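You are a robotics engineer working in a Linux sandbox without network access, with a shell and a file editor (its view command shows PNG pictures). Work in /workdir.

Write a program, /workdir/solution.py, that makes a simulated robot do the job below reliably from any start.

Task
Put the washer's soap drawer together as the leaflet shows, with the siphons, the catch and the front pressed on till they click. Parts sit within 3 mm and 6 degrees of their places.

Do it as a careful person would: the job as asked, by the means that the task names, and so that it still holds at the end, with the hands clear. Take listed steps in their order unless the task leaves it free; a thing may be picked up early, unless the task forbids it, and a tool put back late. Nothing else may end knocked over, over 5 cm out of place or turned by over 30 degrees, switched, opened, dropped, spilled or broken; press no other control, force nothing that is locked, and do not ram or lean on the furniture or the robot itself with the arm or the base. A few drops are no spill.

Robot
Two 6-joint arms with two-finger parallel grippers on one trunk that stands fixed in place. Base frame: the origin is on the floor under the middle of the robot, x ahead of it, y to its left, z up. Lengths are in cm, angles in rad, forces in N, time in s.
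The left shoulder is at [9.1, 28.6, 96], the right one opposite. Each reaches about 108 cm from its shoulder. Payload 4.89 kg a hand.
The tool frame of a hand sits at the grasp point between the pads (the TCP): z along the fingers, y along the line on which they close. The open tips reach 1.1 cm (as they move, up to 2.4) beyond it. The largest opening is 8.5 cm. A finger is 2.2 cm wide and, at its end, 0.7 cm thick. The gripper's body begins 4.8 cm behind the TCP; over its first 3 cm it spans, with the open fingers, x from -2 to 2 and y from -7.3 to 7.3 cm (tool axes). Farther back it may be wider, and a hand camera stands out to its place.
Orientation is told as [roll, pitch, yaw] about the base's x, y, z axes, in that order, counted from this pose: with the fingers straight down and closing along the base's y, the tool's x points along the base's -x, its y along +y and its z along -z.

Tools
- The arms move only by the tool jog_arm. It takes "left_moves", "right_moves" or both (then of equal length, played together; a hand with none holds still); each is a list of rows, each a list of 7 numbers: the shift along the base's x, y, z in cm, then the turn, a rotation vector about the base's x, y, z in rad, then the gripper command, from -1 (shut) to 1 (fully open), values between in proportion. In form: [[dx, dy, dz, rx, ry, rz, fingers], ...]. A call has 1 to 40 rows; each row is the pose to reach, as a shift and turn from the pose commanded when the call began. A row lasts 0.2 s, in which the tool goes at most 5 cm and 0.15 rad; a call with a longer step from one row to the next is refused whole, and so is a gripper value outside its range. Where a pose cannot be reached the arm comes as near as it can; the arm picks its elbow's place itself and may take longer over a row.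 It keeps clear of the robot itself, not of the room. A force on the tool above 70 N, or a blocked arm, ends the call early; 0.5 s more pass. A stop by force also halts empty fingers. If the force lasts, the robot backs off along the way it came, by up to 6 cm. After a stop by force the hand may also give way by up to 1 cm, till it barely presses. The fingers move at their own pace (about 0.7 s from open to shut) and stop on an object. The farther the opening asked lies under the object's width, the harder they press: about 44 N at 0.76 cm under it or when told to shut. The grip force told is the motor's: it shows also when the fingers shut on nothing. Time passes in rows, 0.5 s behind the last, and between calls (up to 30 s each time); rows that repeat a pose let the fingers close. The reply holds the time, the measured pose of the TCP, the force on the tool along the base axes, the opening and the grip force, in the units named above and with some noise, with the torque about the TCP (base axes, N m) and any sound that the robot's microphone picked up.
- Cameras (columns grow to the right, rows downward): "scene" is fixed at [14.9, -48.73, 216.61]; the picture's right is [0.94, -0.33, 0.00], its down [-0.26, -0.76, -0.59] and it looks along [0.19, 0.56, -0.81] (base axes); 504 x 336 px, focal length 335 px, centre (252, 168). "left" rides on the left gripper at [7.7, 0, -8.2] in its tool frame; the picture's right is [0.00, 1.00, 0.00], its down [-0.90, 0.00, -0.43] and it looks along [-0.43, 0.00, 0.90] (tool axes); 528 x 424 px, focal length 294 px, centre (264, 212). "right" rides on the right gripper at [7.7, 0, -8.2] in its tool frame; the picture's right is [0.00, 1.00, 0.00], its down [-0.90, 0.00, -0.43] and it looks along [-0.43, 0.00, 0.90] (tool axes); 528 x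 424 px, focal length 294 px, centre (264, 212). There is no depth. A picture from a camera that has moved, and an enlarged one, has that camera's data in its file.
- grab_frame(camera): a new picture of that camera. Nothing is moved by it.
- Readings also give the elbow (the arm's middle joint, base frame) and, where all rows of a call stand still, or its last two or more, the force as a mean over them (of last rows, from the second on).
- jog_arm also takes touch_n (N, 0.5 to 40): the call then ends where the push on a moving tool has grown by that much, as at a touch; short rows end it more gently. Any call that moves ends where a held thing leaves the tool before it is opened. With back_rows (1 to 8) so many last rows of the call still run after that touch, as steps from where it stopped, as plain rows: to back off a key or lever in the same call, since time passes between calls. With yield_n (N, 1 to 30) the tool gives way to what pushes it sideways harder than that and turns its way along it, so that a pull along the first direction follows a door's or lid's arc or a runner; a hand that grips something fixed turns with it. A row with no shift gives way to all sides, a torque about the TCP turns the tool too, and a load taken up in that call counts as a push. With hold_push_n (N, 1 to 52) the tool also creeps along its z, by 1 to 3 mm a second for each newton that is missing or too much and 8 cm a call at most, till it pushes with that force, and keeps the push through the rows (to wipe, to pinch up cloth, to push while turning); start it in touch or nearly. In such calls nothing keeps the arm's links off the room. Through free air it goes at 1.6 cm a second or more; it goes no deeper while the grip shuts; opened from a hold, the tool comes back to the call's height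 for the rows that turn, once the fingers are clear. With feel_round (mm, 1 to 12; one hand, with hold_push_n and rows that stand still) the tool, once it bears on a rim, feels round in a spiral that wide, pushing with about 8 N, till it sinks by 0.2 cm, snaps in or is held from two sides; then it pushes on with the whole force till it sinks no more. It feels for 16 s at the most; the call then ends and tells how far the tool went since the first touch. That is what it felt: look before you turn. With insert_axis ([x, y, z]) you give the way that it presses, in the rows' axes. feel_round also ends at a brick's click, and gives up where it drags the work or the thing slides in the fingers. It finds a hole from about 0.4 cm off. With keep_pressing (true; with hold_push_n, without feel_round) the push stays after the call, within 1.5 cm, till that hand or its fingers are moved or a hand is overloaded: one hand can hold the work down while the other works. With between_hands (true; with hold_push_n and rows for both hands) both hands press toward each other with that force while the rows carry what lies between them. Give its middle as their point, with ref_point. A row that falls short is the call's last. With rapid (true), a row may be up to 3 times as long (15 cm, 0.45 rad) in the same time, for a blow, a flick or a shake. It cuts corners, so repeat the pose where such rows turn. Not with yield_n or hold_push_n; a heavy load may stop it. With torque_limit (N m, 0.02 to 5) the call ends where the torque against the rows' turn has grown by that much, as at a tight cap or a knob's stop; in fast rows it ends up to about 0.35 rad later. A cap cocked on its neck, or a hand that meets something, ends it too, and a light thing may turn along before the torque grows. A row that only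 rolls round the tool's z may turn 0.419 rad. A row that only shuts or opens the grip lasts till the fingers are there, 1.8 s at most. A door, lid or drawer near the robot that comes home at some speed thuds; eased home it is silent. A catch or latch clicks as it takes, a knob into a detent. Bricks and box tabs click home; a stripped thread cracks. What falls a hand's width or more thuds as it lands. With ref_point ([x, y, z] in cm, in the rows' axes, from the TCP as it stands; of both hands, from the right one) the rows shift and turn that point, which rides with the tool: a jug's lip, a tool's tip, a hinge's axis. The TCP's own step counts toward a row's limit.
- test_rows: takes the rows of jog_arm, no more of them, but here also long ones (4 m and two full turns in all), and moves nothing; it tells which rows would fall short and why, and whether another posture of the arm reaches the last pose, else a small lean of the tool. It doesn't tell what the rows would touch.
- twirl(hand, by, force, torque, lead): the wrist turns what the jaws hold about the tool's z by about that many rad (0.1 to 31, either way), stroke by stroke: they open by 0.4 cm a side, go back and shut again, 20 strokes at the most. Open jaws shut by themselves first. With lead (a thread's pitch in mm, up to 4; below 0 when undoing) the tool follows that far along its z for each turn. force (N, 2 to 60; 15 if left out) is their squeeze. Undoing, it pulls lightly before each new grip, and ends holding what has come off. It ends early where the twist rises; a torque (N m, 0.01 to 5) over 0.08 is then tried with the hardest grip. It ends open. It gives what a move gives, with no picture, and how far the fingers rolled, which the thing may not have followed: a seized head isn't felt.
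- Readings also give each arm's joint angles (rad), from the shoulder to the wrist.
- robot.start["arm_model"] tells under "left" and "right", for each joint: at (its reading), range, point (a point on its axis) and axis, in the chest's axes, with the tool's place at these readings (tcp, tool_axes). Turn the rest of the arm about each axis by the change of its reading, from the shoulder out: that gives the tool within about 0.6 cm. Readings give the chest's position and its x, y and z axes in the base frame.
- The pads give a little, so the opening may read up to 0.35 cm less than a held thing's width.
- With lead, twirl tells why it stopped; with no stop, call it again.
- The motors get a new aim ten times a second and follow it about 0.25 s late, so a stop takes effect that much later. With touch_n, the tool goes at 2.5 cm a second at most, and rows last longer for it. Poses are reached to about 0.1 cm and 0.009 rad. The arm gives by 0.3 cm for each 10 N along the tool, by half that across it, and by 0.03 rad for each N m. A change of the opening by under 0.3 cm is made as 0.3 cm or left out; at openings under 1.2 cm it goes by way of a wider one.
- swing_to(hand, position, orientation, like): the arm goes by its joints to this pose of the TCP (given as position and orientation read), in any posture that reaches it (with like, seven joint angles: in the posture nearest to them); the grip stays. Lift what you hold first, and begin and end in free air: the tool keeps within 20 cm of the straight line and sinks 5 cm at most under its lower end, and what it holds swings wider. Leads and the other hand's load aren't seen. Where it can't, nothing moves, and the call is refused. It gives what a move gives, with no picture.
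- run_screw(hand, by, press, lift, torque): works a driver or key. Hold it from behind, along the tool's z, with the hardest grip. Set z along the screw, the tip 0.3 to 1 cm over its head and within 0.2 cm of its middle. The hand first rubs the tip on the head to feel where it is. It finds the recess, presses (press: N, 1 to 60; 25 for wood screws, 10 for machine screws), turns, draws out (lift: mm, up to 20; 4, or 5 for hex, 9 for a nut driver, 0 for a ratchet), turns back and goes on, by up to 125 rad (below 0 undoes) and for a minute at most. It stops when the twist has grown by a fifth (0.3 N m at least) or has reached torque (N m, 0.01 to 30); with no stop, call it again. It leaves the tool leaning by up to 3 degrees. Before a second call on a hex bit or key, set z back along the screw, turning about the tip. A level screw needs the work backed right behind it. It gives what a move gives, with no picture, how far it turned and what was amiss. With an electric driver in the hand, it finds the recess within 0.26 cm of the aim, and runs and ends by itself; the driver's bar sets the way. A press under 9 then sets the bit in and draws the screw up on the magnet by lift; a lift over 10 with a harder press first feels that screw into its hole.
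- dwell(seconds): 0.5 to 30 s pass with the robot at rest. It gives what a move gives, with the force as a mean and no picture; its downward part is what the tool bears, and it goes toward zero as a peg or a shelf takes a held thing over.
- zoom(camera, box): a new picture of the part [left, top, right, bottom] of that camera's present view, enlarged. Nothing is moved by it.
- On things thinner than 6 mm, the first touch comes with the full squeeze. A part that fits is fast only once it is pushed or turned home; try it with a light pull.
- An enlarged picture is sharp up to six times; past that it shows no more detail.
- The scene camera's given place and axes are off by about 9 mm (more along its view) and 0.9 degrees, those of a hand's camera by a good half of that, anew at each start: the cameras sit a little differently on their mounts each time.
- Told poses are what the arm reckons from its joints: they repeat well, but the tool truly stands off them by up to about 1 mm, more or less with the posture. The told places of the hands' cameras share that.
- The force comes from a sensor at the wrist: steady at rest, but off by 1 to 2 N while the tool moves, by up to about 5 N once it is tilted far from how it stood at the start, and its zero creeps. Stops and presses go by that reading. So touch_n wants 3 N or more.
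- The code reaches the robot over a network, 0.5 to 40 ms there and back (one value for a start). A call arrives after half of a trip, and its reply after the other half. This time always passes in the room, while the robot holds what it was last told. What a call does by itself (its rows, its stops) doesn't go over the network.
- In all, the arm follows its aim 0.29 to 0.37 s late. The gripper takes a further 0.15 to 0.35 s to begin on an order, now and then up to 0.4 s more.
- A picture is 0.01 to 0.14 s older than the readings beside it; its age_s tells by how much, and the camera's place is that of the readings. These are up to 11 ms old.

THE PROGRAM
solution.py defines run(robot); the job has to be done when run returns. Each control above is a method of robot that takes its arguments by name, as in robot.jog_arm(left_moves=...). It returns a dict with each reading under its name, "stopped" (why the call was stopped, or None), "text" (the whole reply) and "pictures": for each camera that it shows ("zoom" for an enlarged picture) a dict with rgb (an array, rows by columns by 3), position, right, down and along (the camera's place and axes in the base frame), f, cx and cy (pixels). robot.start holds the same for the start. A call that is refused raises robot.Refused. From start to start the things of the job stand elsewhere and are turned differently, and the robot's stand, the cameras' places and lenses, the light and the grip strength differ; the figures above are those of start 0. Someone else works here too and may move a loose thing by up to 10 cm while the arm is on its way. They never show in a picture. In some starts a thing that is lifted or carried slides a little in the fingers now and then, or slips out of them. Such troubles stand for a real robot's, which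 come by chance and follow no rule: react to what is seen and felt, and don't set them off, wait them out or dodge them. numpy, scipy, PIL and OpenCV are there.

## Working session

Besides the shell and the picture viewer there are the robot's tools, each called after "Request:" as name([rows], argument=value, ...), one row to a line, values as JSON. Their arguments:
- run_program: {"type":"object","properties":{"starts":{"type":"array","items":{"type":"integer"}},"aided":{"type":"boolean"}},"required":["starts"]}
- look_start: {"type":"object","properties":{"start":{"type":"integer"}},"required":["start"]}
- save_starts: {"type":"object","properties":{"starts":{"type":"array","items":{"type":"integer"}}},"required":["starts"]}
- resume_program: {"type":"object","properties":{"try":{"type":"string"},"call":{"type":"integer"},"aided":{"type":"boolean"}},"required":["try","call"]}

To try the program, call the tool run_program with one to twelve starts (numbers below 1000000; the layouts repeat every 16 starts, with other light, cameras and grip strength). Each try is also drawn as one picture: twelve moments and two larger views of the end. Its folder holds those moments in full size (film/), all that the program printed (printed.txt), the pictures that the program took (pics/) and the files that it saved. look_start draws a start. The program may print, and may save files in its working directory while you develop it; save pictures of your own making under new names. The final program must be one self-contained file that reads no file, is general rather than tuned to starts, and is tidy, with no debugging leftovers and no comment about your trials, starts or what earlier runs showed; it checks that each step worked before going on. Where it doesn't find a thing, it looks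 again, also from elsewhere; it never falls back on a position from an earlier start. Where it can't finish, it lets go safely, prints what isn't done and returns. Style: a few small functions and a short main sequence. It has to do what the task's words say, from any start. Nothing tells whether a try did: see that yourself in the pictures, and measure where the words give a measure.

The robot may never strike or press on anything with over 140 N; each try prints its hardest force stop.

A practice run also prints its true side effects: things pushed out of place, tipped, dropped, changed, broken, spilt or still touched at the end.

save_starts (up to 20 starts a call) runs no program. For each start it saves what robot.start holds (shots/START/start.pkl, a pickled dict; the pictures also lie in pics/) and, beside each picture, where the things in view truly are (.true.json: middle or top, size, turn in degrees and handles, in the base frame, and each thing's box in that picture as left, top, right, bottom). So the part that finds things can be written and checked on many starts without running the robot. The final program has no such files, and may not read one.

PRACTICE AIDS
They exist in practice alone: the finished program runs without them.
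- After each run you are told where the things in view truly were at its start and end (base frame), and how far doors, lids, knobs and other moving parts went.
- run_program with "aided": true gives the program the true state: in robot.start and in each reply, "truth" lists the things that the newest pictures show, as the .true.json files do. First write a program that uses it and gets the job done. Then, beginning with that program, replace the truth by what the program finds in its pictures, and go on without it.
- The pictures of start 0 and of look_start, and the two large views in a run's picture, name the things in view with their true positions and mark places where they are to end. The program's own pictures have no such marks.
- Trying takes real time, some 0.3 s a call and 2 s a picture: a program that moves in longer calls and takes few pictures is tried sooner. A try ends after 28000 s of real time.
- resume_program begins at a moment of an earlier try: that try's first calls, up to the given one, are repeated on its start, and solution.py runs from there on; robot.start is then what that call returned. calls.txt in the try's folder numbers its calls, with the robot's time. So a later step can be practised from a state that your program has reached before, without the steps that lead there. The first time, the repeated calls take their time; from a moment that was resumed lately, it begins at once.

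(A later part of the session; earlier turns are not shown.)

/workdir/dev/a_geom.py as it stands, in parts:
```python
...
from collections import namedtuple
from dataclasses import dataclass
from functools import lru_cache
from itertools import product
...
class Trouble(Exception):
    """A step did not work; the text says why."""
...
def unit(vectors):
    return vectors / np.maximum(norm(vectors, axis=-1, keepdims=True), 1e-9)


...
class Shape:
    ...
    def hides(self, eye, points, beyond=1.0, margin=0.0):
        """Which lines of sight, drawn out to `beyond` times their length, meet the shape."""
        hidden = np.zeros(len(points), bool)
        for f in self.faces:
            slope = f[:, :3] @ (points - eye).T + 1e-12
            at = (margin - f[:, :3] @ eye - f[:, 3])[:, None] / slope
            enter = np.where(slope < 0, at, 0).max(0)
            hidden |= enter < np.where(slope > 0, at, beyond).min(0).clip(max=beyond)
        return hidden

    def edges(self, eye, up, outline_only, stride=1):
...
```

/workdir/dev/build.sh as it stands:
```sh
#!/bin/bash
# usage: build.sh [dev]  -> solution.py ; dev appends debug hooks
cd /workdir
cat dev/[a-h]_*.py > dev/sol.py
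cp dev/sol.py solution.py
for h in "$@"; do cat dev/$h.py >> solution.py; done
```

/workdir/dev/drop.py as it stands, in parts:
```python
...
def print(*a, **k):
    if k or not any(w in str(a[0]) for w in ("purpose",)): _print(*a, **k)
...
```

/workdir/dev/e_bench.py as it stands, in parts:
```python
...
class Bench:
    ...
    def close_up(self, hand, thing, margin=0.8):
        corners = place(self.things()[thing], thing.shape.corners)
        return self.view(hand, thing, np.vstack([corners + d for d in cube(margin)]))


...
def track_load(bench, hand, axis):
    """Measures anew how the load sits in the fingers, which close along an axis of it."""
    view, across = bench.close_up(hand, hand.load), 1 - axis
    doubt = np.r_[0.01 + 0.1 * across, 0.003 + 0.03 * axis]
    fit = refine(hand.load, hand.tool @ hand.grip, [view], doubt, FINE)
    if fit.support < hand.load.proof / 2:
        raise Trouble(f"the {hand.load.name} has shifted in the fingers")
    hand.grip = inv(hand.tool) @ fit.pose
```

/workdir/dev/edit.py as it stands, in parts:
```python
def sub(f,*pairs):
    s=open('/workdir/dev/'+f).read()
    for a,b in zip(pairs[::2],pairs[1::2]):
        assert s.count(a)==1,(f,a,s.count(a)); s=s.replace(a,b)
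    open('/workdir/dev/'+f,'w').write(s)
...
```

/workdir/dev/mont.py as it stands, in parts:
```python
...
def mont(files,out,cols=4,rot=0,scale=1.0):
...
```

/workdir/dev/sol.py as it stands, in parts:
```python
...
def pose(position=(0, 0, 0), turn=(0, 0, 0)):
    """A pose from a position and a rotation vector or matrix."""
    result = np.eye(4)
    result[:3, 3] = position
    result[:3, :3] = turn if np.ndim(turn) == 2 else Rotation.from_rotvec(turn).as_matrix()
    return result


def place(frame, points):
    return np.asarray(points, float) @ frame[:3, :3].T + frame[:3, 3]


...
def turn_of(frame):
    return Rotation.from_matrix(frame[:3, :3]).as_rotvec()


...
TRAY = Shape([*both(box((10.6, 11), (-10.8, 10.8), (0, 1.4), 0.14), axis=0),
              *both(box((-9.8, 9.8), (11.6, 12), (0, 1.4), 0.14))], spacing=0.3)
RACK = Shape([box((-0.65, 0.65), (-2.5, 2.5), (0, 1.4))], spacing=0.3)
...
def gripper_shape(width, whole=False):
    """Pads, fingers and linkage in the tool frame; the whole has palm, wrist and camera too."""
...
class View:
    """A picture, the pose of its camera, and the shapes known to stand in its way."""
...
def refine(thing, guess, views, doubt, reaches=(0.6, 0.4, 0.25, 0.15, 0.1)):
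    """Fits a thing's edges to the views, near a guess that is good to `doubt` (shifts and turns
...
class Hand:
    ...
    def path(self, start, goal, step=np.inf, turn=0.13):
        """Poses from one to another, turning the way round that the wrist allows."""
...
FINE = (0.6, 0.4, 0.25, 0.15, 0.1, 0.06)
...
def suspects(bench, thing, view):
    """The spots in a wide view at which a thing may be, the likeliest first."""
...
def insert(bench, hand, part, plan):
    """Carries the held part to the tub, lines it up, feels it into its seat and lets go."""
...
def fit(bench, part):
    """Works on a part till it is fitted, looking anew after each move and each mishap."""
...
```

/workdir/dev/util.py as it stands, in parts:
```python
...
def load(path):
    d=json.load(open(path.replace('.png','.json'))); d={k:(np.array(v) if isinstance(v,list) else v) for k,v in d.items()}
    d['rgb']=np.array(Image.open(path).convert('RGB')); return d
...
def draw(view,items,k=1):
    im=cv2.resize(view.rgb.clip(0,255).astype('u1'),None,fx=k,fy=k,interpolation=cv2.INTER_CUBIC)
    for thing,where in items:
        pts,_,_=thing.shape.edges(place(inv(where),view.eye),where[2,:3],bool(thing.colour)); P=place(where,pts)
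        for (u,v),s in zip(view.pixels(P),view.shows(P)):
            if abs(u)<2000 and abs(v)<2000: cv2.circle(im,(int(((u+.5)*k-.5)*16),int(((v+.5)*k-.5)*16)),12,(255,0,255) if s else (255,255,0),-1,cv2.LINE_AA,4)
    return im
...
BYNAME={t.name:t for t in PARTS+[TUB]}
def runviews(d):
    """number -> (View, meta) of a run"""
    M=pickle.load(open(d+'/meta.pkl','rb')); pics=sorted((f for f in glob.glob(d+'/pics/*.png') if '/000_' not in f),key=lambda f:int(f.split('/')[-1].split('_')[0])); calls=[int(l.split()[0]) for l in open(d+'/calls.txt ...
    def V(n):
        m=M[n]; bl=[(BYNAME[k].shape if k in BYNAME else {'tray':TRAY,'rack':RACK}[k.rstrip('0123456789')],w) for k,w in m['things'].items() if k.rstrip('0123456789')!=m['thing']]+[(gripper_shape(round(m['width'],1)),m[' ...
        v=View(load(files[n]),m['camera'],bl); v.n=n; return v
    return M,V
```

```bash
cd /workdir; cat dev/hook.py dev/util.py dev/edit.py dev/sum.py dev/mont.py; ls runs | tail -30; ls runs/024_start222 runs/024_start219; free -m
```

```text
# ================================================================ DEV HOOKS
import time as _time, pickle as _pickle, os as _os
np.set_printoptions(precision=2, suppress=True, linewidth=200)
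_LOG = open("log.txt", "w"); _T = {}; _S = {"n": 0, "t": 0, "pics": 0, "ov": 0}
_NAMES = dict(zip(['green siphon','blue siphon','teal baffle','orange gate','softener grille','release catch','drawer front','dispenser drawer tub'], PARTS + [TUB]))
def _log(*a): print(f"[{_S['n']:3d} {_S['t']:5.0f}]", *a, file=_LOG, flush=True)
def _yaw(w): return np.degrees(np.arctan2(w[1, 0], w[0, 0]))
def _desc(thing, w):
    m = place(w, np.array([.4, 0, 2.52]) if thing is TUB else thing.shape.middle)
    s = f"{m} yaw {_yaw(w):.1f} up {w[2,:3]}"
    if thing in _T: s += f" ERR {m - _T[thing]['centre']} truth yaw {_T[thing]['yaw']} tilt {_T[thing]['tilt']}"
    return s
def _overlay(view, thing, where, tag):
    im = view.rgb.clip(0, 255).astype('u1').copy()
    pts, _, _ = thing.shape.edges(place(inv(where), view.eye), where[2, :3], bool(thing.colour)); P = place(where, pts)
    for (u, v), s in zip(view.pixels(P), view.shows(P)):
        if abs(u) < 2000 and abs(v) < 2000: cv2.circle(im, (int(u * 16), int(v * 16)), 14, (255, 0, 255) if s else (255, 255, 0), -1, cv2.LINE_AA, 4)
    _os.makedirs("ov", exist_ok=True); cv2.imwrite(f"ov/{view.n:03d}_{thing.name.split()[-1]}_{tag}.jpg", im[..., ::-1])
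class _Robot:
    def __init__(s, r): s.r, s.start, s.Refused = r, r.start, r.Refused
    def __getattr__(s, name):
        def call(**kw):
            _S["n"] += 1
            try: reply = getattr(s.r, name)(**kw)
            except s.Refused as e: _log("REFUSED", name, e); raise
            _S["t"] = reply.get("time", _S["t"])
            if name in ("zoom", "grab_frame"):
                for t in reply.get("truth", []):
                    if t["name"] in _NAMES: _T[_NAMES[t["name"]]] = t
            if name == "test_rows" and "short" in reply["text"]: _log("  test_rows", reply["text"][:130])
            if name == "jog_arm":
                side = "left" if "left_moves" in kw else "right"; opt = {k: v for k, v in kw.items() if "moves" not in k}
                short = [l[:110] for l in reply["text"].split("\n") if "reach" in l or "short" in l]
                _log("    jog", side[0], len(kw[side + "_moves"]), np.array(reply[side + "_position"]), reply[side + "_orientation"], "F", reply[side + "_ft_force"], "w", reply[side + "_grip_width"], opt or "", (reply["stopped"] or "")[:60], *short, "HEARD " + reply["heard"] if "heard" in reply else "")
            return reply
        return call
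def _wrap(name, after=None):
    f = globals()[name]
    def g(*a, **k):
        _log(name, *[x.name for x in a if isinstance(x, Thing)]) if not after else None
        t = _time.process_time()
        try: r = f(*a, **k)
        except Trouble as e:
            if not getattr(e, "told", 0): _log("TROUBLE in", name, e); e.told = 1
            raise
        if after: after(r, _time.process_time() - t, *a)
        return r
    globals()[name] = g
_fits = []
_refine = refine
def refine(thing, guess, views, doubt, *a):
    r = _refine(thing, guess, views, doubt, *a); _fits.append((thing, guess, views, r)); del _fits[:-80]; return r
_view = Bench.view
def _v(self, hand, thing=None, points=None):
    v = _view(self, hand, thing, points); v.n = _S["n"]
    _META[v.n] = dict(camera=v.camera, tool=hand.tool, width=hand.width, things={t.name + (str(k) if t.name in ("tray", "rack") else ""): w for k, (t, w) in enumerate(self.things().items())}, thing=thing and thing.name, truth={t.name: q for t, q in _T.items()})
    return v
_META = {}
Bench.view = _v
def _a_examine(r, dt, bench, thing, spot):
    _W.sort(key=lambda e: -e[0][0]); (ev, s), w, views = _W[0] if _W else ((0, 0), np.eye(4), [])
    other = next((e[0] for e in _W if min(gap(e[1], t)[0] + 5 * gap(e[1], t)[1] for t in spun(w, thing.spins)) > 2), (0, 0)); _W.clear()
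    if r: w = bench.where[thing]
    _log("examine", thing.name, r, f"{dt:.1f}s", f"ev {ev:.0f} vs {other[0]:.0f} last {s:.2f}", _desc(thing, w))
    for v in views: _overlay(v, thing, w, "ex"); _META[v.n].update(tag="ex", spot=spot)
_W = []; _weigh = weigh
def weigh(thing, where, views):
    r = _weigh(thing, where, views); _W.append((r, where, views)); return r
def _a_track(r, dt, bench, hand, thing, views):
    _log("  track", thing.name, f"{_fits[-2][3][1]:.2f} {_fits[-1][3][1]:.2f}", "single-joint", (inv(_fits[-1][3][0]) @ _fits[-2][3][0])[:3, 3], _desc(thing, bench.where[thing])); _overlay(views[-1], thing, bench.where[thing], "tr")
def _a_load(r, dt, bench, hand, axis):
    th, g, views, (w, s, _) = _fits[-1]; m = place(w, th.shape.middle) - place(g, th.shape.middle)
    _log("  load", th.name, f"{s:.2f}", "shift(tool)", hand.tool[:3, :3].T @ m, "turn", np.degrees(turn_of(inv(hand.tool) @ w @ inv(g) @ hand.tool)), _desc(th, w)); _overlay(views[-1], th, w, "ld")
def _a_plan(r, dt, bench, hand, thing, *a):
    if not r: return _log("plan", thing.name, f"{dt:.1f}s NONE")
    e = lambda t: np.degrees(Rotation.from_matrix(t[:3, :3] @ DOWN).as_euler("xyz")).round()
    _log("plan", thing.name, hand.side, f"{dt:.1f}s", r.grasp.pinch.point, r.grasp.pinch.axis, f"cost {r.grasp.cost:.2f} open {r.opening:.1f}", e(r.start @ r.grasp.tool), e(r.goal @ r.grasp.tool), "goal", r.goal[:3, 3], "up", r.goal[2, :3])
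def _a_check(r, dt, bench, hand, part):
    th, g, views, (w, s, _) = _fits[-1]; d = inv(bench.where[TUB] @ part.seat) @ w
    _log("check", part.name, f"{s:.2f}", d[:3, 3], np.degrees(turn_of(d))); _overlay(views[-1], th, w, "ck")
def _a_susp(r, dt, bench, thing, view): _log("suspects", thing.name, f"{dt:.1f}s", *[s.round() for s in r])
for _n, _a in dict(examine=_a_examine, track=_a_track, track_load=_a_load, plan_move=_a_plan, check_seated=_a_check, suspects=_a_susp, take=None, insert=None, press_home=None, set_down=None, find=None, advance=None, empty_hands=None).items(): _wrap(_n, _a)
_run = run
def run(robot):
    try: _run(_Robot(robot))
    finally: _pickle.dump(_META, open("meta.pkl", "wb"))
import sys,json,pickle,glob,time,subprocess
subprocess.run('cat /workdir/dev/[a-h]_*.py > /workdir/dev/sol.py',shell=True)
sys.path.insert(0,'/workdir/dev')
from sol import *
import sol
from mont import mont
from PIL import Image
np.set_printoptions(precision=3,suppress=True,linewidth=170)
def load(path):
    d=json.load(open(path.replace('.png','.json'))); d={k:(np.array(v) if isinstance(v,list) else v) for k,v in d.items()}
    d['rgb']=np.array(Image.open(path).convert('RGB')); return d
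def told(p):
    u,_,vt=np.linalg.svd(np.array([p['right'],p['down'],p['along']]).T); return pose(p['position'],u@vt)
def toolof(r,side): return pose(r[side+'_position'],Rotation.from_euler('xyz',r[side+'_orientation']).as_matrix()@np.diag([-1.,1,-1]))
def draw(view,items,k=1):
    im=cv2.resize(view.rgb.clip(0,255).astype('u1'),None,fx=k,fy=k,interpolation=cv2.INTER_CUBIC)
    for thing,where in items:
        pts,_,_=thing.shape.edges(place(inv(where),view.eye),where[2,:3],bool(thing.colour)); P=place(where,pts)
        for (u,v),s in zip(view.pixels(P),view.shows(P)):
            if abs(u)<2000 and abs(v)<2000: cv2.circle(im,(int(((u+.5)*k-.5)*16),int(((v+.5)*k-.5)*16)),12,(255,0,255) if s else (255,255,0),-1,cv2.LINE_AA,4)
    return im
NAMES=dict(zip(['green siphon','blue siphon','teal baffle','orange gate','softener grille','release catch','drawer front','dispenser drawer tub'],PARTS+[TUB]))
def tpose(t):
    th=NAMES[t['name']]; R=pose(turn=Z*np.radians(t['yaw']))
    m=np.array([.4,0,2.52]) if th is TUB else th.shape.middle
    return pose(t['centre'])@R@pose(-m)
NOM=pose([7.7,0,-8.2],np.array([[0,1,0],[-.903,0,-.43],[-.43,0,.903]]).T); _u,_,_vt=np.linalg.svd(NOM[:3,:3]); NOM[:3,:3]=_u@_vt
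def calib(pics,mount=NOM):
    v=View(pics[0],mount)
    fits=[refine(FINGERS,pose(o),[v],[1,1,1,.01,.01,.01],(.4,.3,.2,.1)) for o in product((-.55,0,.55),repeat=3)]
    w,sc=max(fits,key=lambda f:f[1]); n=sum(norm(f[0][:3,3]-w[:3,3])<.1 for f in fits)
    w,sc=refine(FINGERS,w,[View(p,mount) for p in pics[-2:]],[1,1,1,.02,.02,.02],(.15,.1,.06,.04,.03))
    return inv(w)@mount,sc,n
def calib(pics,mount=NOM):
    v=View(pics[0],mount)
    fits=[refine(FINGERS,pose(o),[v],[1,1,1,.02,.02,.02],(.4,.3,.2,.1)) for o in product((-.9,-.3,.3,.9),repeat=3)]
    w,sc=max(fits,key=lambda f:f[1]); n=sum(norm(f[0][:3,3]-w[:3,3])<.1 for f in fits)
    w,sc=refine(FINGERS,w,[v],[1,1,1,.02,.02,.02],(.15,.1,.06,.04,.03))
    return inv(w)@mount,sc,n
def dataset():
    import os
    if not os.path.exists('/tmp/ds.pkl'):
        D=[]
        for d in sorted(glob.glob('/workdir/runs/00[67]_start*')):
            T=pickle.load(open(d+'/truth.pkl','rb')); P={int(f.split('/')[-1][:3]):load(f) for f in glob.glob(d+'/pics/0*.png') if '000_' not in f}
            corr={}
            for side,k in(('left',3),('right',4)):
                m,sc,n=calib([P[k]]); corr[side]=inv(NOM)@m
                if sc<.85: print('calib',d,side,sc)
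            D.append((d.split('_')[-1],T,P,corr))
        pickle.dump(D,open('/tmp/ds.pkl','wb'))
    for name,T,P,corr in pickle.load(open('/tmp/ds.pkl','rb')):
        def V(k,P=P,corr=corr):
            side='left' if k in(3,5,6,7,8,12) else 'right'
            return View(P[k],told(P[k])@corr[side],[(gripper_shape(8.5),told(P[k])@inv(NOM))])
        yield name,T,V
def yaw_of(frame): return np.arctan2(frame[1, 0], frame[0, 0])
BYNAME={t.name:t for t in PARTS+[TUB]}
def runviews(d):
    """number -> (View, meta) of a run"""
    M=pickle.load(open(d+'/meta.pkl','rb')); pics=sorted((f for f in glob.glob(d+'/pics/*.png') if '/000_' not in f),key=lambda f:int(f.split('/')[-1].split('_')[0])); calls=[int(l.split()[0]) for l in open(d+'/calls.txt') if 'zoom' in l or 'grab_frame' in l]; assert len(pics)==len(calls),(len(pics),len(calls)); files=dict(zip(calls,pics))
    def V(n):
        m=M[n]; bl=[(BYNAME[k].shape if k in BYNAME else {'tray':TRAY,'rack':RACK}[k.rstrip('0123456789')],w) for k,w in m['things'].items() if k.rstrip('0123456789')!=m['thing']]+[(gripper_shape(round(m['width'],1)),m['tool'])]
        v=View(load(files[n]),m['camera'],bl); v.n=n; return v
    return M,V
def sub(f,*pairs):
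    s=open('/workdir/dev/'+f).read()
    for a,b in zip(pairs[::2],pairs[1::2]):
        assert s.count(a)==1,(f,a,s.count(a)); s=s.replace(a,b)
    open('/workdir/dev/'+f,'w').write(s)
def subdef(f,name,text):
    """replace a top-level def"""
    import re
    s=open('/workdir/dev/'+f).read(); m=re.search(r'^def '+name+r'\(.*?(?=^\n\n\S|\Z)',s,re.S|re.M); assert m,name
    open('/workdir/dev/'+f,'w').write(s[:m.start()]+text+s[m.end():])
import sys,re,glob
for d in sys.argv[1:]:
    print('==',d)
    L=open(d+'/log.txt').read().split('\n'); cur=None; out=[]
    for l in L:
        b=l[l.find(']')+2:]; n=l[1:4].strip()
        if b.startswith('advance'): out.append(f'{n} {b[8:14]}:')
        if not out: 
            if 'TROUBLE' in b: print('  ',l[:110])
            if b.startswith('examine'): m=re.search(r'(True|False) (\S+) ev (\S+) vs (\S+) last (\S+)',b); print(f"{b[8:11]}{'' if m[1]=='True' else '-FAIL'} {m[3]}/{m[4]}/{m[5][-2:]}"+(f' ({m[2]})' if float(m[2][:-1])>8 else ''),end='\n' if 0 else ' | ')
            continue
        if b.startswith('plan'):
            m=re.findall(r'\[([^\]]*)\]',b); out[-1]+=(' TUB' if 'plan tub' in b else '')+(' NOPLAN' if 'NONE' in b else ' p'+'>'.join(','.join(x.replace('.','').replace('-0','0').split()) for x in m[1:3])+re.search(r'cost (\S+)',b).expand(r' c\1'))
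        if b.startswith('  track'): out[-1]+=' '+('T' if 'tub' in b else 't')+re.search(r'(\d\.\d\d) \d\.\d\d single',b)[1][-2:]
        if b.startswith('  load'):
            m=re.search(r'(\d\.\d\d) shift\(tool\) \[([^\]]*)\] turn \[([^\]]*)\]',b); s=[float(x) for x in m[2].split()]; out[-1]+=f' L{m[1][-2:]}({s[0]:+.2f},{s[2]:+.2f},{float(m[3].split()[1]):+.0f})'
        if b.startswith('insert'): out[-1]+=' |'
        if b.startswith('set_down'): out[-1]+=' SETDOWN'
        if b.startswith('examine') and 'True' in b and out[-1].split()[1][:3] not in b[8:12]: continue
        if b.startswith('examine'): out[-1]+=' ex'+('T' if 'tub' in b else '')+('' if 'True' in b else 'FAIL')+re.search(r'last (\S+)',b)[1][-2:]+('' if 'tub' in b or 'False' in b else '@'+','.join('%.0f'%float(x) for x in re.findall(r'\[([^\]]*)\]',b)[0].split())+' up'+','.join('%.1f'%float(x) for x in re.findall(r'\[([^\]]*)\]',b)[1].split())+(' tt'+b.split('tilt ')[1] if 'tilt ' in b else ''))
        if b.startswith('DROP'): out[-1]+=' DROP'
        if "'touch_n': 6" in b: out[-1]+=' i'
        if 'hold_push' in b: out[-1]+=' '+re.search(r"hold_push_n': (\d+)",b)[1]
        if 'HEARD' in b: out[-1]+='*'+b.split('HEARD ')[1]
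        if b.startswith('check '):
            m=re.search(r'(\d\.\d\d) \[([^\]]*)\]',b); out[-1]+=f" ck{m[1][-2:]}[{','.join('%.2f'%float(x) for x in m[2].split())}]"
        if ('TROUBLE' in b or 'REFUSED' in b) and 'purpose' not in b: out[-1]+=f' !!{n} '+b[11:90]
    print('\n'+'\n'.join(out).replace('the fingers met something on the way to the','MET'))
import sys
from PIL import Image, ImageDraw
def mont(files,out,cols=4,rot=0,scale=1.0):
    ims=[Image.open(f).convert('RGB') if isinstance(f,str) else Image.fromarray(f) for f in files]
    if rot: ims=[i.rotate(rot,expand=True) for i in ims]
    if scale!=1: ims=[i.resize((int(i.width*scale),int(i.height*scale)),Image.LANCZOS) for i in ims]
    w=max(i.width for i in ims); h=max(i.height for i in ims)
    rows=(len(ims)+cols-1)//cols
    W=Image.new('RGB',(w*cols,h*rows))
    for k,i in enumerate(ims):
        W.paste(i,(w*(k%cols),h*(k//cols)))
        if isinstance(files[k],str): ImageDraw.Draw(W).text((w*(k%cols)+3,h*(k//cols)+3),'/'.join(files[k].split('/')[-3::2]),fill=(255,0,255))
    W.save(out)
if __name__=='__main__':
    mont(sys.argv[5:],sys.argv[1],int(sys.argv[2]),int(sys.argv[3]),float(sys.argv[4]))
020_start72
020_start76
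021_start77
021_start78
022_start100
022_start101
022_start102
022_start103
022_start104
022_start72
023_start105
023_start106
023_start107
023_start108
023_start109
023_start110
023_start111
023_start112
024_start208
024_start209
024_start210
024_start211
024_start217
024_start218
024_start219
024_start220
024_start221
024_start222
024_start223
024_start224
runs/024_start219:
calls.txt
film
film.png
log.txt
ov
pics
printed.txt
solution.py

runs/024_start222:
calls.txt
film
film.png
log.txt
meta.pkl
ov
pics
printed.txt
solution.py
               total        used        free      shared  buff/cache   available
Mem:            3984         302        3756          13          97        3681
Swap:              0           0           0
```

```bash
cd /workdir/dev; python3 - <<'E'
from edit import *
sub('a_geom.py','''        hidden = np.zeros(len(points), bool)
        for f in self.faces:
            slope = f[:, :3] @ (points - eye).T + 1e-12
            at = (margin - f[:, :3] @ eye - f[:, 3])[:, None] / slope
            enter = np.where(slope < 0, at, 0).max(0)
            hidden |= enter < np.where(slope > 0, at, beyond).min(0).clip(max=beyond)
        return hidden
''','''        rays, hidden = points - eye, np.zeros(len(points), bool)
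        aside = norm(np.cross(unit(rays), self.middle - eye), axis=1)
        close = np.flatnonzero(aside < self.radius + 2 * margin)
        for batch, f in product(np.array_split(close, len(close) // 20000 + 1), self.faces):
            slope = f[:, :3] @ rays[batch].T + 1e-12
            at = (margin - f[:, :3] @ eye - f[:, 3])[:, None] / slope
            enter = np.where(slope < 0, at, 0).max(0)
            hidden[batch] |= enter < np.where(slope > 0, at, beyond).min(0).clip(max=beyond)
        return hidden
''')
E
cat > /tmp/mem.py <<'E'
import sys; sys.path.insert(0,'/workdir/dev')
from util import *
import resource
M,V=runviews('/workdir/runs/024_start222')
wide=[n for n,m in M.items() if m['thing'] in('tub','front') and 'tag' not in m]
print([(n,M[n]['thing']) for n in wide])
class B: table=74.0
for n in wide:
    v=V(n)
    if v.f>320: continue
    t=time.process_time(); s=suspects(B,BYNAME[M[n]['thing']],v); print(n,M[n]['thing'],len(v.blockers),time.process_time()-t,s,resource.getrusage(0).ru_maxrss/1e3)
E
python3 /tmp/mem.py; grep -n "load" /workdir/runs/024_start222/log.txt /workdir/runs/024_start219/log.txt | cut -c1-170
```

```text
[(8, 'tub'), (68, 'front'), (91, 'tub'), (94, 'tub'), (97, 'tub'), (99, 'tub'), (129, 'tub'), (133, 'tub'), (152, 'tub'), (170, 'tub'), (174, 'tub'), (189, 'tub'), (205, 'tub'), (209, 'tub'), (229, 'tub'), (246, 'tub'), (250, 'tub'), (322, 'tub'), (354, 'tub'), (358, 'tub'), (373, 'tub'), (391, 'tub'), (395, 'tub'), (415, 'tub'), (432, 'tub'), (436, 'tub'), (454, 'tub'), (459, 'front'), (462, 'front'), (464, 'front'), (472, 'tub'), (480, 'front'), (490, 'front'), (493, 'front'), (495, 'front'), (502, 'front'), (503, 'tub'), (506, 'front'), (507, 'tub'), (525, 'tub'), (526, 'front')]
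8 tub 1 1.4723782170000002 [array([88.282, -0.661, 76.669])] 178.2
68 front 8 4.819853312 [array([ 91.022, -35.277,  78.064])] 212.984
91 tub 12 2.7040337909999996 [array([88.313, -0.663, 76.614])] 212.984
97 tub 12 1.531522486 [array([88.28 , -0.901, 76.475])] 212.984
99 tub 12 1.4157523139999988 [array([83.437, -1.074, 76.486]), array([88.199, -0.084, 76.453]), array([93.546, -4.852, 76.96 ])] 212.984
170 tub 12 1.6491132020000006 [array([78.198, -0.748, 76.522])] 212.984
174 tub 12 1.6668695749999998 [array([78.223, -0.73 , 76.5  ]), array([87.058,  4.46 , 77.11 ])] 212.984
250 tub 12 1.3804230629999985 [array([78.214, -0.601, 76.53 ]), array([83.324,  0.235, 76.086])] 212.984
322 tub 12 2.0355785770000026 [array([78.394, -0.33 , 76.706])] 212.984
354 tub 12 2.8505548639999994 [] 212.984
358 tub 12 2.200370746000001 [] 212.984
432 tub 12 1.3870514050000011 [array([78.288, -1.204, 76.491]), array([77.89 ,  7.192, 76.476])] 212.984
436 tub 12 1.5719843029999971 [array([78.279, -0.462, 76.465]), array([77.784,  9.909, 76.454]), array([78.01 ,  5.178, 76.457])] 212.984
454 tub 12 1.4326937329999971 [array([78.256, -0.531, 76.497]), array([77.784,  9.275, 76.485]), array([73.57 ,  3.872, 77.089])] 212.984
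472 tub 12 1.9813767709999972 [array([78.26 , -0.301, 76.697])] 212.984
480 front 12 5.465460460999996 [array([ 91.293, -35.281,  77.979])] 241.94
/workdir/runs/024_start222/log.txt:115:[128   255]   load green siphon 0.86 shift(tool) [ 0.04 -0.   -0.08] turn [ 0.05 -0.54 -0.  ] [82.74  4.01 85.18] yaw 160.0 up [-0.
/workdir/runs/024_start222/log.txt:119:[132   258]   load green siphon 0.91 shift(tool) [ 0.01  0.   -0.02] turn [-0.  -0.2 -0. ] [82.66  6.88 82.22] yaw 160.0 up [-0.01 
/workdir/runs/024_start222/log.txt:160:[169   309]   load blue siphon 0.89 shift(tool) [ 0.06  0.   -0.1 ] turn [-0.09 -0.56 -0.  ] [78.08 -0.84 85.22] yaw 160.2 up [-0.0
/workdir/runs/024_start222/log.txt:164:[173   312]   load blue siphon 0.95 shift(tool) [ 0.02 -0.   -0.03] turn [-0.1  -0.23 -0.  ] [78.02  2.16 82.11] yaw 159.7 up [-0. 
/workdir/runs/024_start222/log.txt:199:[204   357]   load teal baffle 0.70 shift(tool) [-0.08 -0.01 -0.15] turn [-0.01 -1.01 -0.01] [82.29 -4.8  85.44] yaw -87.6 up [0.02
/workdir/runs/024_start222/log.txt:203:[208   360]   load teal baffle 0.69 shift(tool) [-0.03  0.   -0.03] turn [-0.02  0.82  0.02] [82.97 -2.   82.4 ] yaw -87.7 up [-0.0
/workdir/runs/024_start222/log.txt:244:[245   412]   load orange gate 0.69 shift(tool) [0.05 0.   0.23] turn [ 0.04 -8.53 -0.13] [73.3  -0.27 85.12] yaw 92.6 up [-0.15 -0
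/workdir/runs/024_start222/log.txt:248:[249   415]   load orange gate 0.71 shift(tool) [-0.03 -0.    0.06] turn [-0.01  0.19  0.04] [73.2   2.74 82.22] yaw 92.2 up [ 0.  
/workdir/runs/024_start222/log.txt:356:[353   590]   load orange gate 0.83 shift(tool) [ 0.12 -0.    0.4 ] turn [ 0.02 -3.46 -0.06] [73.47 -0.43 85.23] yaw 92.7 up [-0.06
/workdir/runs/024_start222/log.txt:360:[357   593]   load orange gate 0.91 shift(tool) [-0.01  0.    0.03] turn [-0.    0.29  0.02] [73.23  2.79 82.33] yaw 92.7 up [ 0.01
/workdir/runs/024_start222/log.txt:397:[390   646]   load grille 1.00 shift(tool) [-0.12 -0.   -0.04] turn [ 0.02 -0.28 -0.12] [ 78.6  -11.44  83.74] yaw 92.8 up [ 0.01 -
/workdir/runs/024_start222/log.txt:401:[394   649]   load grille 1.00 shift(tool) [ 0.06 -0.    0.46] turn [ 0.01 -0.36  0.09] [78.56 -8.83 80.22] yaw 92.7 up [-0. -0.  1
/workdir/runs/024_start222/log.txt:442:[431   698]   load catch 1.00 shift(tool) [-0.15  0.    0.04] turn [ 0.04 -2.05 -0.15] [77.78  5.33 83.03] yaw -86.9 up [-0.03  0. 
/workdir/runs/024_start222/log.txt:446:[435   701]   load catch 1.00 shift(tool) [ 0.02  0.   -0.03] turn [ 0.03  0.55 -0.07] [77.76  8.16 80.38] yaw -87.4 up [ 0.01 -0. 
/workdir/runs/024_start222/log.txt:520:[502   818]   load front 0.71 shift(tool) [0.05 0.01 0.13] turn [-0.17  0.44 -0.06] [ 79.01 -16.5   85.61] yaw -86.9 up [-0.01 -0. 
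/workdir/runs/024_start222/log.txt:524:[506   821]   load front 0.92 shift(tool) [-0.    0.01  0.02] turn [-0.04  0.02 -0.1 ] [ 78.9  -13.6   82.77] yaw -87.4 up [ 0.01 -
/workdir/runs/024_start219/log.txt:119:[132   253]   load green siphon 0.80 shift(tool) [ 0.01 -0.01 -0.02] turn [ 0.24 -0.02  0.  ] [80.22 -4.16 85.09] yaw -25.6 up [ 0.
/workdir/runs/024_start219/log.txt:123:[136   256]   load green siphon 0.76 shift(tool) [ 0.04  0.   -0.05] turn [ 0.03 -0.44 -0.  ] [80.95 -1.14 82.07] yaw -25.6 up [0.0
/workdir/runs/024_start219/log.txt:168:[177   312]   load blue siphon 0.85 shift(tool) [-0.01 -0.    0.01] turn [0.07 0.4  0.  ] [74.58 -7.23 85.02] yaw -25.6 up [-0. -0.
/workdir/runs/024_start219/log.txt:172:[181   315]   load blue siphon 0.85 shift(tool) [ 0.05  0.   -0.06] turn [-0.03 -0.44 -0.  ] [75.31 -4.31 82.17] yaw -25.6 up [ 0.0
/workdir/runs/024_start219/log.txt:212:[217   363]   load teal baffle 0.77 shift(tool) [0.02 0.01 0.3 ] turn [-0.09 -8.7   0.03] [ 77.52 -12.1   84.91] yaw -104.6 up [0.1
/workdir/runs/024_start219/log.txt:216:[221   366]   load teal baffle 0.74 shift(tool) [ 0.    0.   -0.01] turn [0.   0.01 0.01] [79.2  -9.71 82.28] yaw -104.1 up [0. 0. 
```

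```bash
cd /workdir/dev; cat > /tmp/pl.py <<'E'
import sys; sys.path.insert(0,'/workdir/dev')
from util import *
ims=[]
for d,ns in (('024_start222',(204,245,353)),('024_start208',None),('024_start220',None)):
    M,V=runviews('/workdir/runs/'+d)
    if ns is None:
        ns=[int(l[1:4]) for l in open('/workdir/runs/'+d+'/log.txt') if ' load teal' in l or ' load orange' in l][::2][:2]
    for n in ns:
        v=V(n); th=BYNAME[M[n]['thing']]
        ims.append(draw(v,[(th,M[n]['things'][th.name])]))
mont(ims[:6],'/tmp/m.png',3)
E
python3 /tmp/pl.py
```

```text
(no output)
```

View /tmp/m.png

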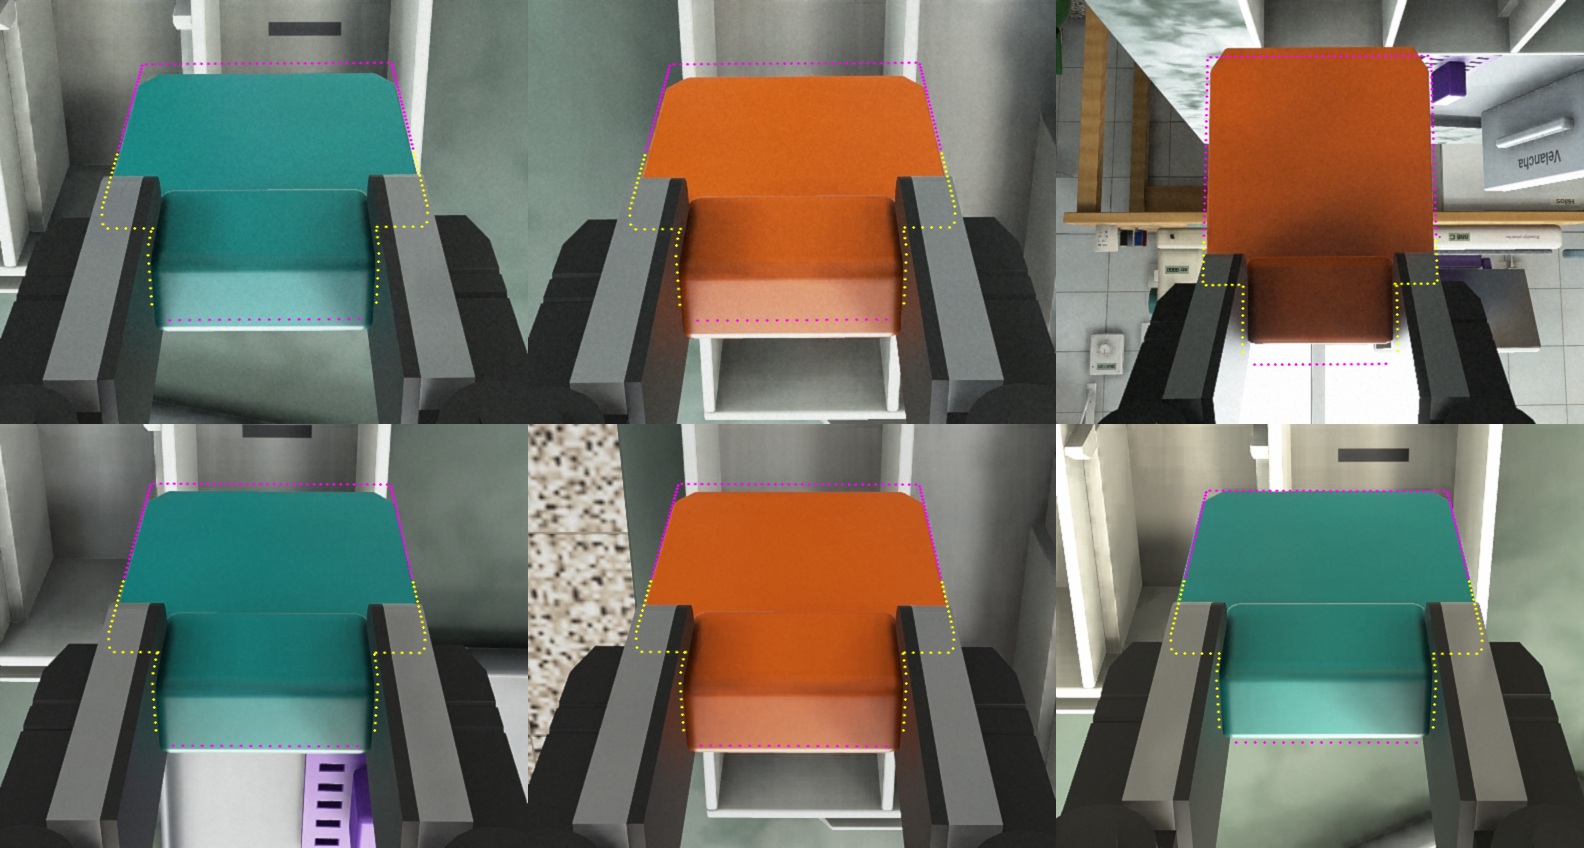

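```bash
cd /workdir/dev; cat > /tmp/ld.py <<'E'
import sys; sys.path.insert(0,'/workdir/dev')
from util import *
import os,re
from dataclasses import replace
out=[]
for d in sorted(glob.glob('/workdir/runs/02[0-4]_start*')):
    if not os.path.exists(d+'/meta.pkl'): continue
    try: M,V=runviews(d)
    except AssertionError as e: print(d,e); continue
    axis=None; first=False
    for l in open(d+'/log.txt'):
        if '] plan ' in l and 'NONE' not in l: axis=np.array(re.search(r'\) \[([^\]]*)\]',l)[1].split(),float)
        if '] insert' in l: first=True
        if ']   load ' in l:
            n=int(l[1:l.index(']')].split()[0]); m=M[n]; v=V(n)
            if first: out.append((d[-12:],n,m['thing'],axis,m['things'][m['thing']],m['tool'],v.rgb.astype('u1'),v.camera,v.f,v.centre,m['width'],m['things']))
            first=False
pickle.dump(out,open('/tmp/ld.pkl','wb')); print(len(out))
E
python3 /tmp/ld.py; python3 - <<'E'
from PIL import Image
import numpy as np, cv2, glob
for f in glob.glob('/workdir/runs/024_start219/ov/21[7]*')+glob.glob('/workdir/runs/024_start219/ov/221*'):
    im=np.array(Image.open(f).convert('RGB')).astype('f4'); h=cv2.cvtColor(im,cv2.COLOR_RGB2HSV)
    print(f); print(h[230:350:6,264].round(2))
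E
```

```text
189
/workdir/runs/024_start219/ov/217_baffle_ld.jpg
[[1.7586e+02 6.4000e-01 1.3700e+02]
 [1.7586e+02 6.4000e-01 1.3600e+02]
 [1.7586e+02 6.4000e-01 1.3600e+02]
 [1.7586e+02 6.4000e-01 1.3600e+02]
 [1.7586e+02 6.4000e-01 1.3500e+02]
 [1.7314e+02 5.4000e-01 1.2900e+02]
 [1.7710e+02 4.8000e-01 1.2800e+02]
 [2.0538e+02 4.8000e-01 1.6400e+02]
 [1.8140e+02 4.1000e-01 2.1000e+02]
 [1.7620e+02 3.6000e-01 2.1700e+02]
 [1.7772e+02 3.5000e-01 2.2500e+02]
 [1.7684e+02 3.3000e-01 2.2800e+02]
 [1.7684e+02 3.3000e-01 2.2900e+02]
 [1.7680e+02 3.2000e-01 2.3100e+02]
 [1.7680e+02 3.2000e-01 2.3200e+02]
 [1.7532e+02 3.3000e-01 2.3600e+02]
 [1.7800e+02 2.6000e-01 2.3100e+02]
 [1.4727e+02 4.0000e-02 2.5000e+02]
 [1.1455e+02 5.0000e-02 2.2600e+02]
 [1.1455e+02 5.0000e-02 2.2900e+02]]
/workdir/runs/024_start219/ov/221_baffle_ld.jpg
[[1.7567e+02 6.6000e-01 1.4700e+02]
 [1.7443e+02 6.7000e-01 1.4400e+02]
 [1.7495e+02 6.6000e-01 1.4300e+02]
 [1.7495e+02 6.6000e-01 1.4400e+02]
 [1.7495e+02 6.7000e-01 1.4100e+02]
 [1.7495e+02 6.7000e-01 1.4200e+02]
 [1.7495e+02 6.7000e-01 1.4200e+02]
 [1.7538e+02 6.4000e-01 1.4200e+02]
 [1.7565e+02 5.0000e-01 1.3700e+02]
 [1.7818e+02 5.0000e-01 1.3100e+02]
 [1.7865e+02 5.7000e-01 1.5500e+02]
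 [2.1491e+02 2.4000e-01 2.3300e+02]
 [1.7368e+02 2.4000e-01 2.3500e+02]
 [1.7508e+02 2.5000e-01 2.4100e+02]
 [1.7508e+02 2.5000e-01 2.4600e+02]
 [1.7593e+02 2.4000e-01 2.4600e+02]
 [1.7593e+02 2.4000e-01 2.4900e+02]
 [1.7679e+02 2.2000e-01 2.5300e+02]
 [1.7455e+02 2.2000e-01 2.5300e+02]
 [1.7640e+02 2.0000e-01 2.5300e+02]]
```

```bash
cd /workdir/dev; cat > /tmp/ld2.py <<'E'
import sys; sys.path.insert(0,'/workdir/dev')
from util import *
from dataclasses import replace
L=pickle.load(open('/tmp/ld.pkl','rb'))
def mk(e):
    d,n,name,axis,w,tool,rgb,cam,f,c,width,things=e
    bl=[(BYNAME[k].shape if k in BYNAME else {'tray':TRAY,'rack':RACK}[k.rstrip('0123456789')],x) for k,x in things.items() if k!=name]+[(gripper_shape(round(width,1)),tool)]
    v=View(dict(rgb=rgb,f=f,cx=c[0]+.5,cy=c[1]+.5),cam,bl); v.rgb=rgb.astype('f4'); v.hsv=cv2.cvtColor(v.rgb,cv2.COLOR_RGB2HSV); return v
def rep(th,w,tool,fit):
    m=tool[:3,:3].T@(place(fit.pose,th.shape.middle)-place(w,th.shape.middle)); t=np.degrees(turn_of(inv(tool)@fit.pose@inv(w)@tool))
    return f'{fit.support:.2f} {m[0]:+.2f} {m[2]:+.2f} {t[1]:+5.1f}'
if __name__=='__main__':
  for name in sys.argv[1:]:
    for e in L:
        if name not in e[2]: continue
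        th=BYNAME[e[2]]; v=mk(e); axis,w,tool=e[3:6]
        doubt=np.r_[0.01+0.1*(1-axis),0.003+0.03*axis]
        r=[refine(t,w,[v],doubt,FINE) for t in (th,replace(th,colour=(*th.colour[:2],0.08)))]
        print(e[0][-8:],e[1],axis.argmax(),f'lean{np.degrees(np.arccos(-tool[2,2])):3.0f}',' | '.join(rep(th,w,tool,f) for f in r))
E
python3 /tmp/ld2.py teal orange
```

```text
_start72 541 1 lean 45 0.89 +0.03 +0.03  -2.1 | 0.90 +0.03 +0.03  -2.1
start100 196 1 lean  0 0.81 +0.13 -0.10  -1.5 | 0.89 +0.11 -0.14  -0.9
start101 216 1 lean  0 0.88 +0.04 -0.11  -0.9 | 0.90 +0.04 -0.11  -0.9
start102 202 1 lean  0 0.89 +0.02 +0.36  -0.3 | 0.91 +0.02 +0.36  -0.4
start103 215 1 lean  1 0.70 -0.08 +0.17  -0.2 | 0.90 -0.05 +0.27  -1.7
start104 218 1 lean  1 0.71 -0.11 +0.07  +0.1 | 0.90 -0.09 +0.14  -1.1
_start72 212 1 lean  0 0.72 +0.13 +0.14  +0.3 | 0.91 +0.15 +0.23  -1.0
start105 313 1 lean  0 0.89 -0.13 -0.03  -1.4 | 0.89 -0.15 -0.06  -0.7
start106 283 1 lean  0 0.88 -0.12 -0.01  +0.6 | 0.91 -0.12 -0.01  +0.6
start107 473 1 lean 56 0.40 -0.01 -0.01  +0.2 | 1.00 -0.02 -0.02  -0.2
start108 223 1 lean 56 0.89 +0.07 -0.00  -0.6 | 0.89 +0.07 -0.00  -0.6
start109 240 1 lean  0 0.83 -0.08 -0.02  -0.8 | 0.90 -0.08 -0.02  -0.8
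start110 383 1 lean  0 0.86 +0.04 -0.11  -1.6 | 0.91 +0.03 -0.14  -1.1
start111 393 1 lean 34 0.86 +0.12 +0.13  -5.3 | 0.86 +0.12 +0.13  -5.3
start112 354 1 lean  0 0.83 +0.10 +0.15  -1.6 | 0.92 +0.10 +0.15  -1.6
start208 223 1 lean  0 0.67 +0.12 +0.30  -8.7 | 0.90 -0.02 -0.10  -1.5
start209 216 1 lean  0 0.69 -0.09 +0.12  +0.7 | 0.90 -0.04 +0.22  -1.1
start210 204 1 lean  0 0.88 +0.05 -0.06  -1.9 | 0.90 +0.04 -0.10  -1.3
start211 172 1 lean  0 0.90 +0.04 -0.06  -0.7 | 0.91 +0.04 -0.06  -0.7
start217 208 1 lean  0 0.90 +0.09 +0.03  -1.3 | 0.91 +0.08 -0.03  -0.6
start218 199 1 lean  0 0.90 -0.01 -0.01  -0.6 | 0.90 -0.01 -0.01  -0.6
start220 195 1 lean  0 0.81 +0.10 -0.04  -1.7 | 0.90 +0.10 -0.04  -1.7
start221 180 1 lean  0 0.90 +0.03 +0.47  -0.9 | 0.92 +0.03 +0.47  -0.9
start222 204 1 lean  0 0.70 -0.08 -0.15  -1.0 | 0.90 -0.06 -0.12  -1.5
start223 220 1 lean  0 0.85 +0.04 -0.14  -1.8 | 0.88 +0.04 -0.14  -1.8
start224 228 1 lean  1 0.87 -0.17 +0.12  -0.8 | 0.90 -0.17 +0.12  -0.8
_start72 629 1 lean 56 0.55 +0.03 +0.02  -0.0 | 1.00 +0.03 +0.02  -0.0
_start72 670 1 lean 56 0.59 +0.03 +0.03  +0.0 | 1.00 +0.03 +0.03  -0.0
_start77 599 1 lean 34 1.00 +0.00 +0.08  -0.2 | 1.00 +0.00 +0.08  -0.2
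start100 237 1 lean  1 0.90 +0.13 -0.09  -1.6 | 0.89 +0.12 -0.13  -1.0
start101 254 1 lean  0 0.89 +0.07 -0.17  -1.1 | 0.90 +0.07 -0.17  -1.1
start102 246 1 lean  1 0.90 +0.02 -0.02  -0.8 | 0.90 +0.02 -0.02  -0.8
start103 257 1 lean  1 0.78 -0.05 -0.17  -1.2 | 0.90 -0.05 -0.17  -1.2
start104 258 1 lean  0 0.74 +0.04 +0.47  +0.1 | 0.92 +0.07 +0.56  -1.2
_start72 257 1 lean  0 0.73 +0.18 +0.09  -0.0 | 0.91 +0.19 +0.16  -1.0
start105 349 1 lean  0 0.90 -0.12 -0.07  -1.6 | 0.90 -0.14 -0.10  -0.9
start106 322 1 lean  0 0.90 -0.10 -0.06  -0.8 | 0.90 -0.10 -0.06  -0.8
start107 538 1 lean  0 0.90 +0.14 -0.12  -1.3 | 0.90 +0.14 -0.12  -1.3
start108 348 1 lean 45 0.90 -0.00 -0.00  -0.0 | 1.00 -0.03 +0.05  -0.1
start109 315 1 lean 45 0.53 -0.07 +0.08  -0.2 | 1.00 -0.07 +0.08  -0.2
start110 424 1 lean  1 0.86 +0.04 -0.15  -1.9 | 0.90 +0.04 -0.19  -1.4
start111 426 1 lean  0 0.91 -0.00 +0.44  -1.7 | 0.92 -0.01 +0.40  -1.1
start112 394 1 lean  0 0.91 +0.15 -0.12  -1.7 | 0.92 +0.14 -0.16  -1.1
start208 269 1 lean  0 0.82 +0.00 -0.12  -1.8 | 0.90 -0.01 -0.16  -1.2
start209 260 1 lean  1 0.89 +0.09 -0.01  -1.7 | 0.90 +0.08 -0.06  -1.1
start210 238 1 lean  1 0.86 +0.11 -0.16  -1.6 | 0.90 +0.10 -0.19  -1.0
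start211 218 1 lean  0 0.72 +0.04 -0.04  -0.7 | 0.90 +0.04 -0.04  -0.6
start217 252 1 lean  0 0.86 +0.12 -0.25  -0.7 | 0.86 +0.11 -0.30  -0.1
start218 238 1 lean  1 0.90 +0.04 -0.12  -1.0 | 0.90 +0.04 -0.12  -0.9
start220 233 1 lean  0 0.90 -0.06 -0.03  -0.7 | 0.90 -0.06 -0.03  -0.7
start221 214 1 lean  1 0.88 +0.02 -0.06  -0.8 | 0.91 +0.02 -0.06  -0.8
start222 245 1 lean  0 0.69 +0.05 +0.23  -8.5 | 0.90 -0.10 -0.18  -1.3
start222 353 1 lean 57 0.84 +0.12 +0.40  -3.5 | 0.83 +0.13 +0.39  -4.0
start223 259 1 lean  0 0.88 -0.02 -0.07  -1.4 | 0.88 -0.02 -0.07  -1.4
start224 269 1 lean  1 0.82 -0.04 -0.08  -1.0 | 0.91 -0.05 -0.11  -0.3
```

```bash
cd /workdir/dev; python3 /tmp/ld2.py siphon grille catch | awk '{a=$(NF-8);b=$(NF-3); d=$(NF)-$(NF-5); if (a<0.75||b<0.75||d>0.5||d<-0.5) print; n++} END{print n}'
```

```text
start109 201 1 lean 23 0.78 +0.26 +0.12  +4.6 | 1.00 +0.20 +0.10  +6.0
start209 336 1 lean  0 0.58 -0.05 +0.13  -0.2 | 0.58 -0.05 +0.13  -0.2
109
```

```bash
cd /workdir/dev; python3 - <<'E'
from edit import *
sub('a_geom.py','from dataclasses import dataclass\n','from dataclasses import dataclass, replace\n')
sub('e_bench.py','''    """Measures anew how the load sits in the fingers, which close along an axis of it."""
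    view, across = bench.close_up(hand, hand.load), 1 - axis
    doubt = np.r_[0.01 + 0.1 * across, 0.003 + 0.03 * axis]
    fit = refine(hand.load, hand.tool @ hand.grip, [view], doubt, FINE)
    if fit.support < hand.load.proof / 2:
        raise Trouble(f"the {hand.load.name} has shifted in the fingers")
''','''    """Measures anew how the load sits in the fingers, which close along an axis of it.
    Here the palest tint of its colour counts, so that a face in glare is not missed."""
    load = replace(hand.load, colour=hand.load.colour and (*hand.load.colour[:2], 0.08))
    doubt = np.r_[0.01 + 0.1 * (1 - axis), 0.003 + 0.03 * axis]
    fit = refine(load, hand.tool @ hand.grip, [bench.close_up(hand, hand.load)], doubt, FINE)
    if fit.support < load.proof / 2:
        raise Trouble(f"the {load.name} has shifted in the fingers")
''')
E
./build.sh hook
```

```text
(no output)
```

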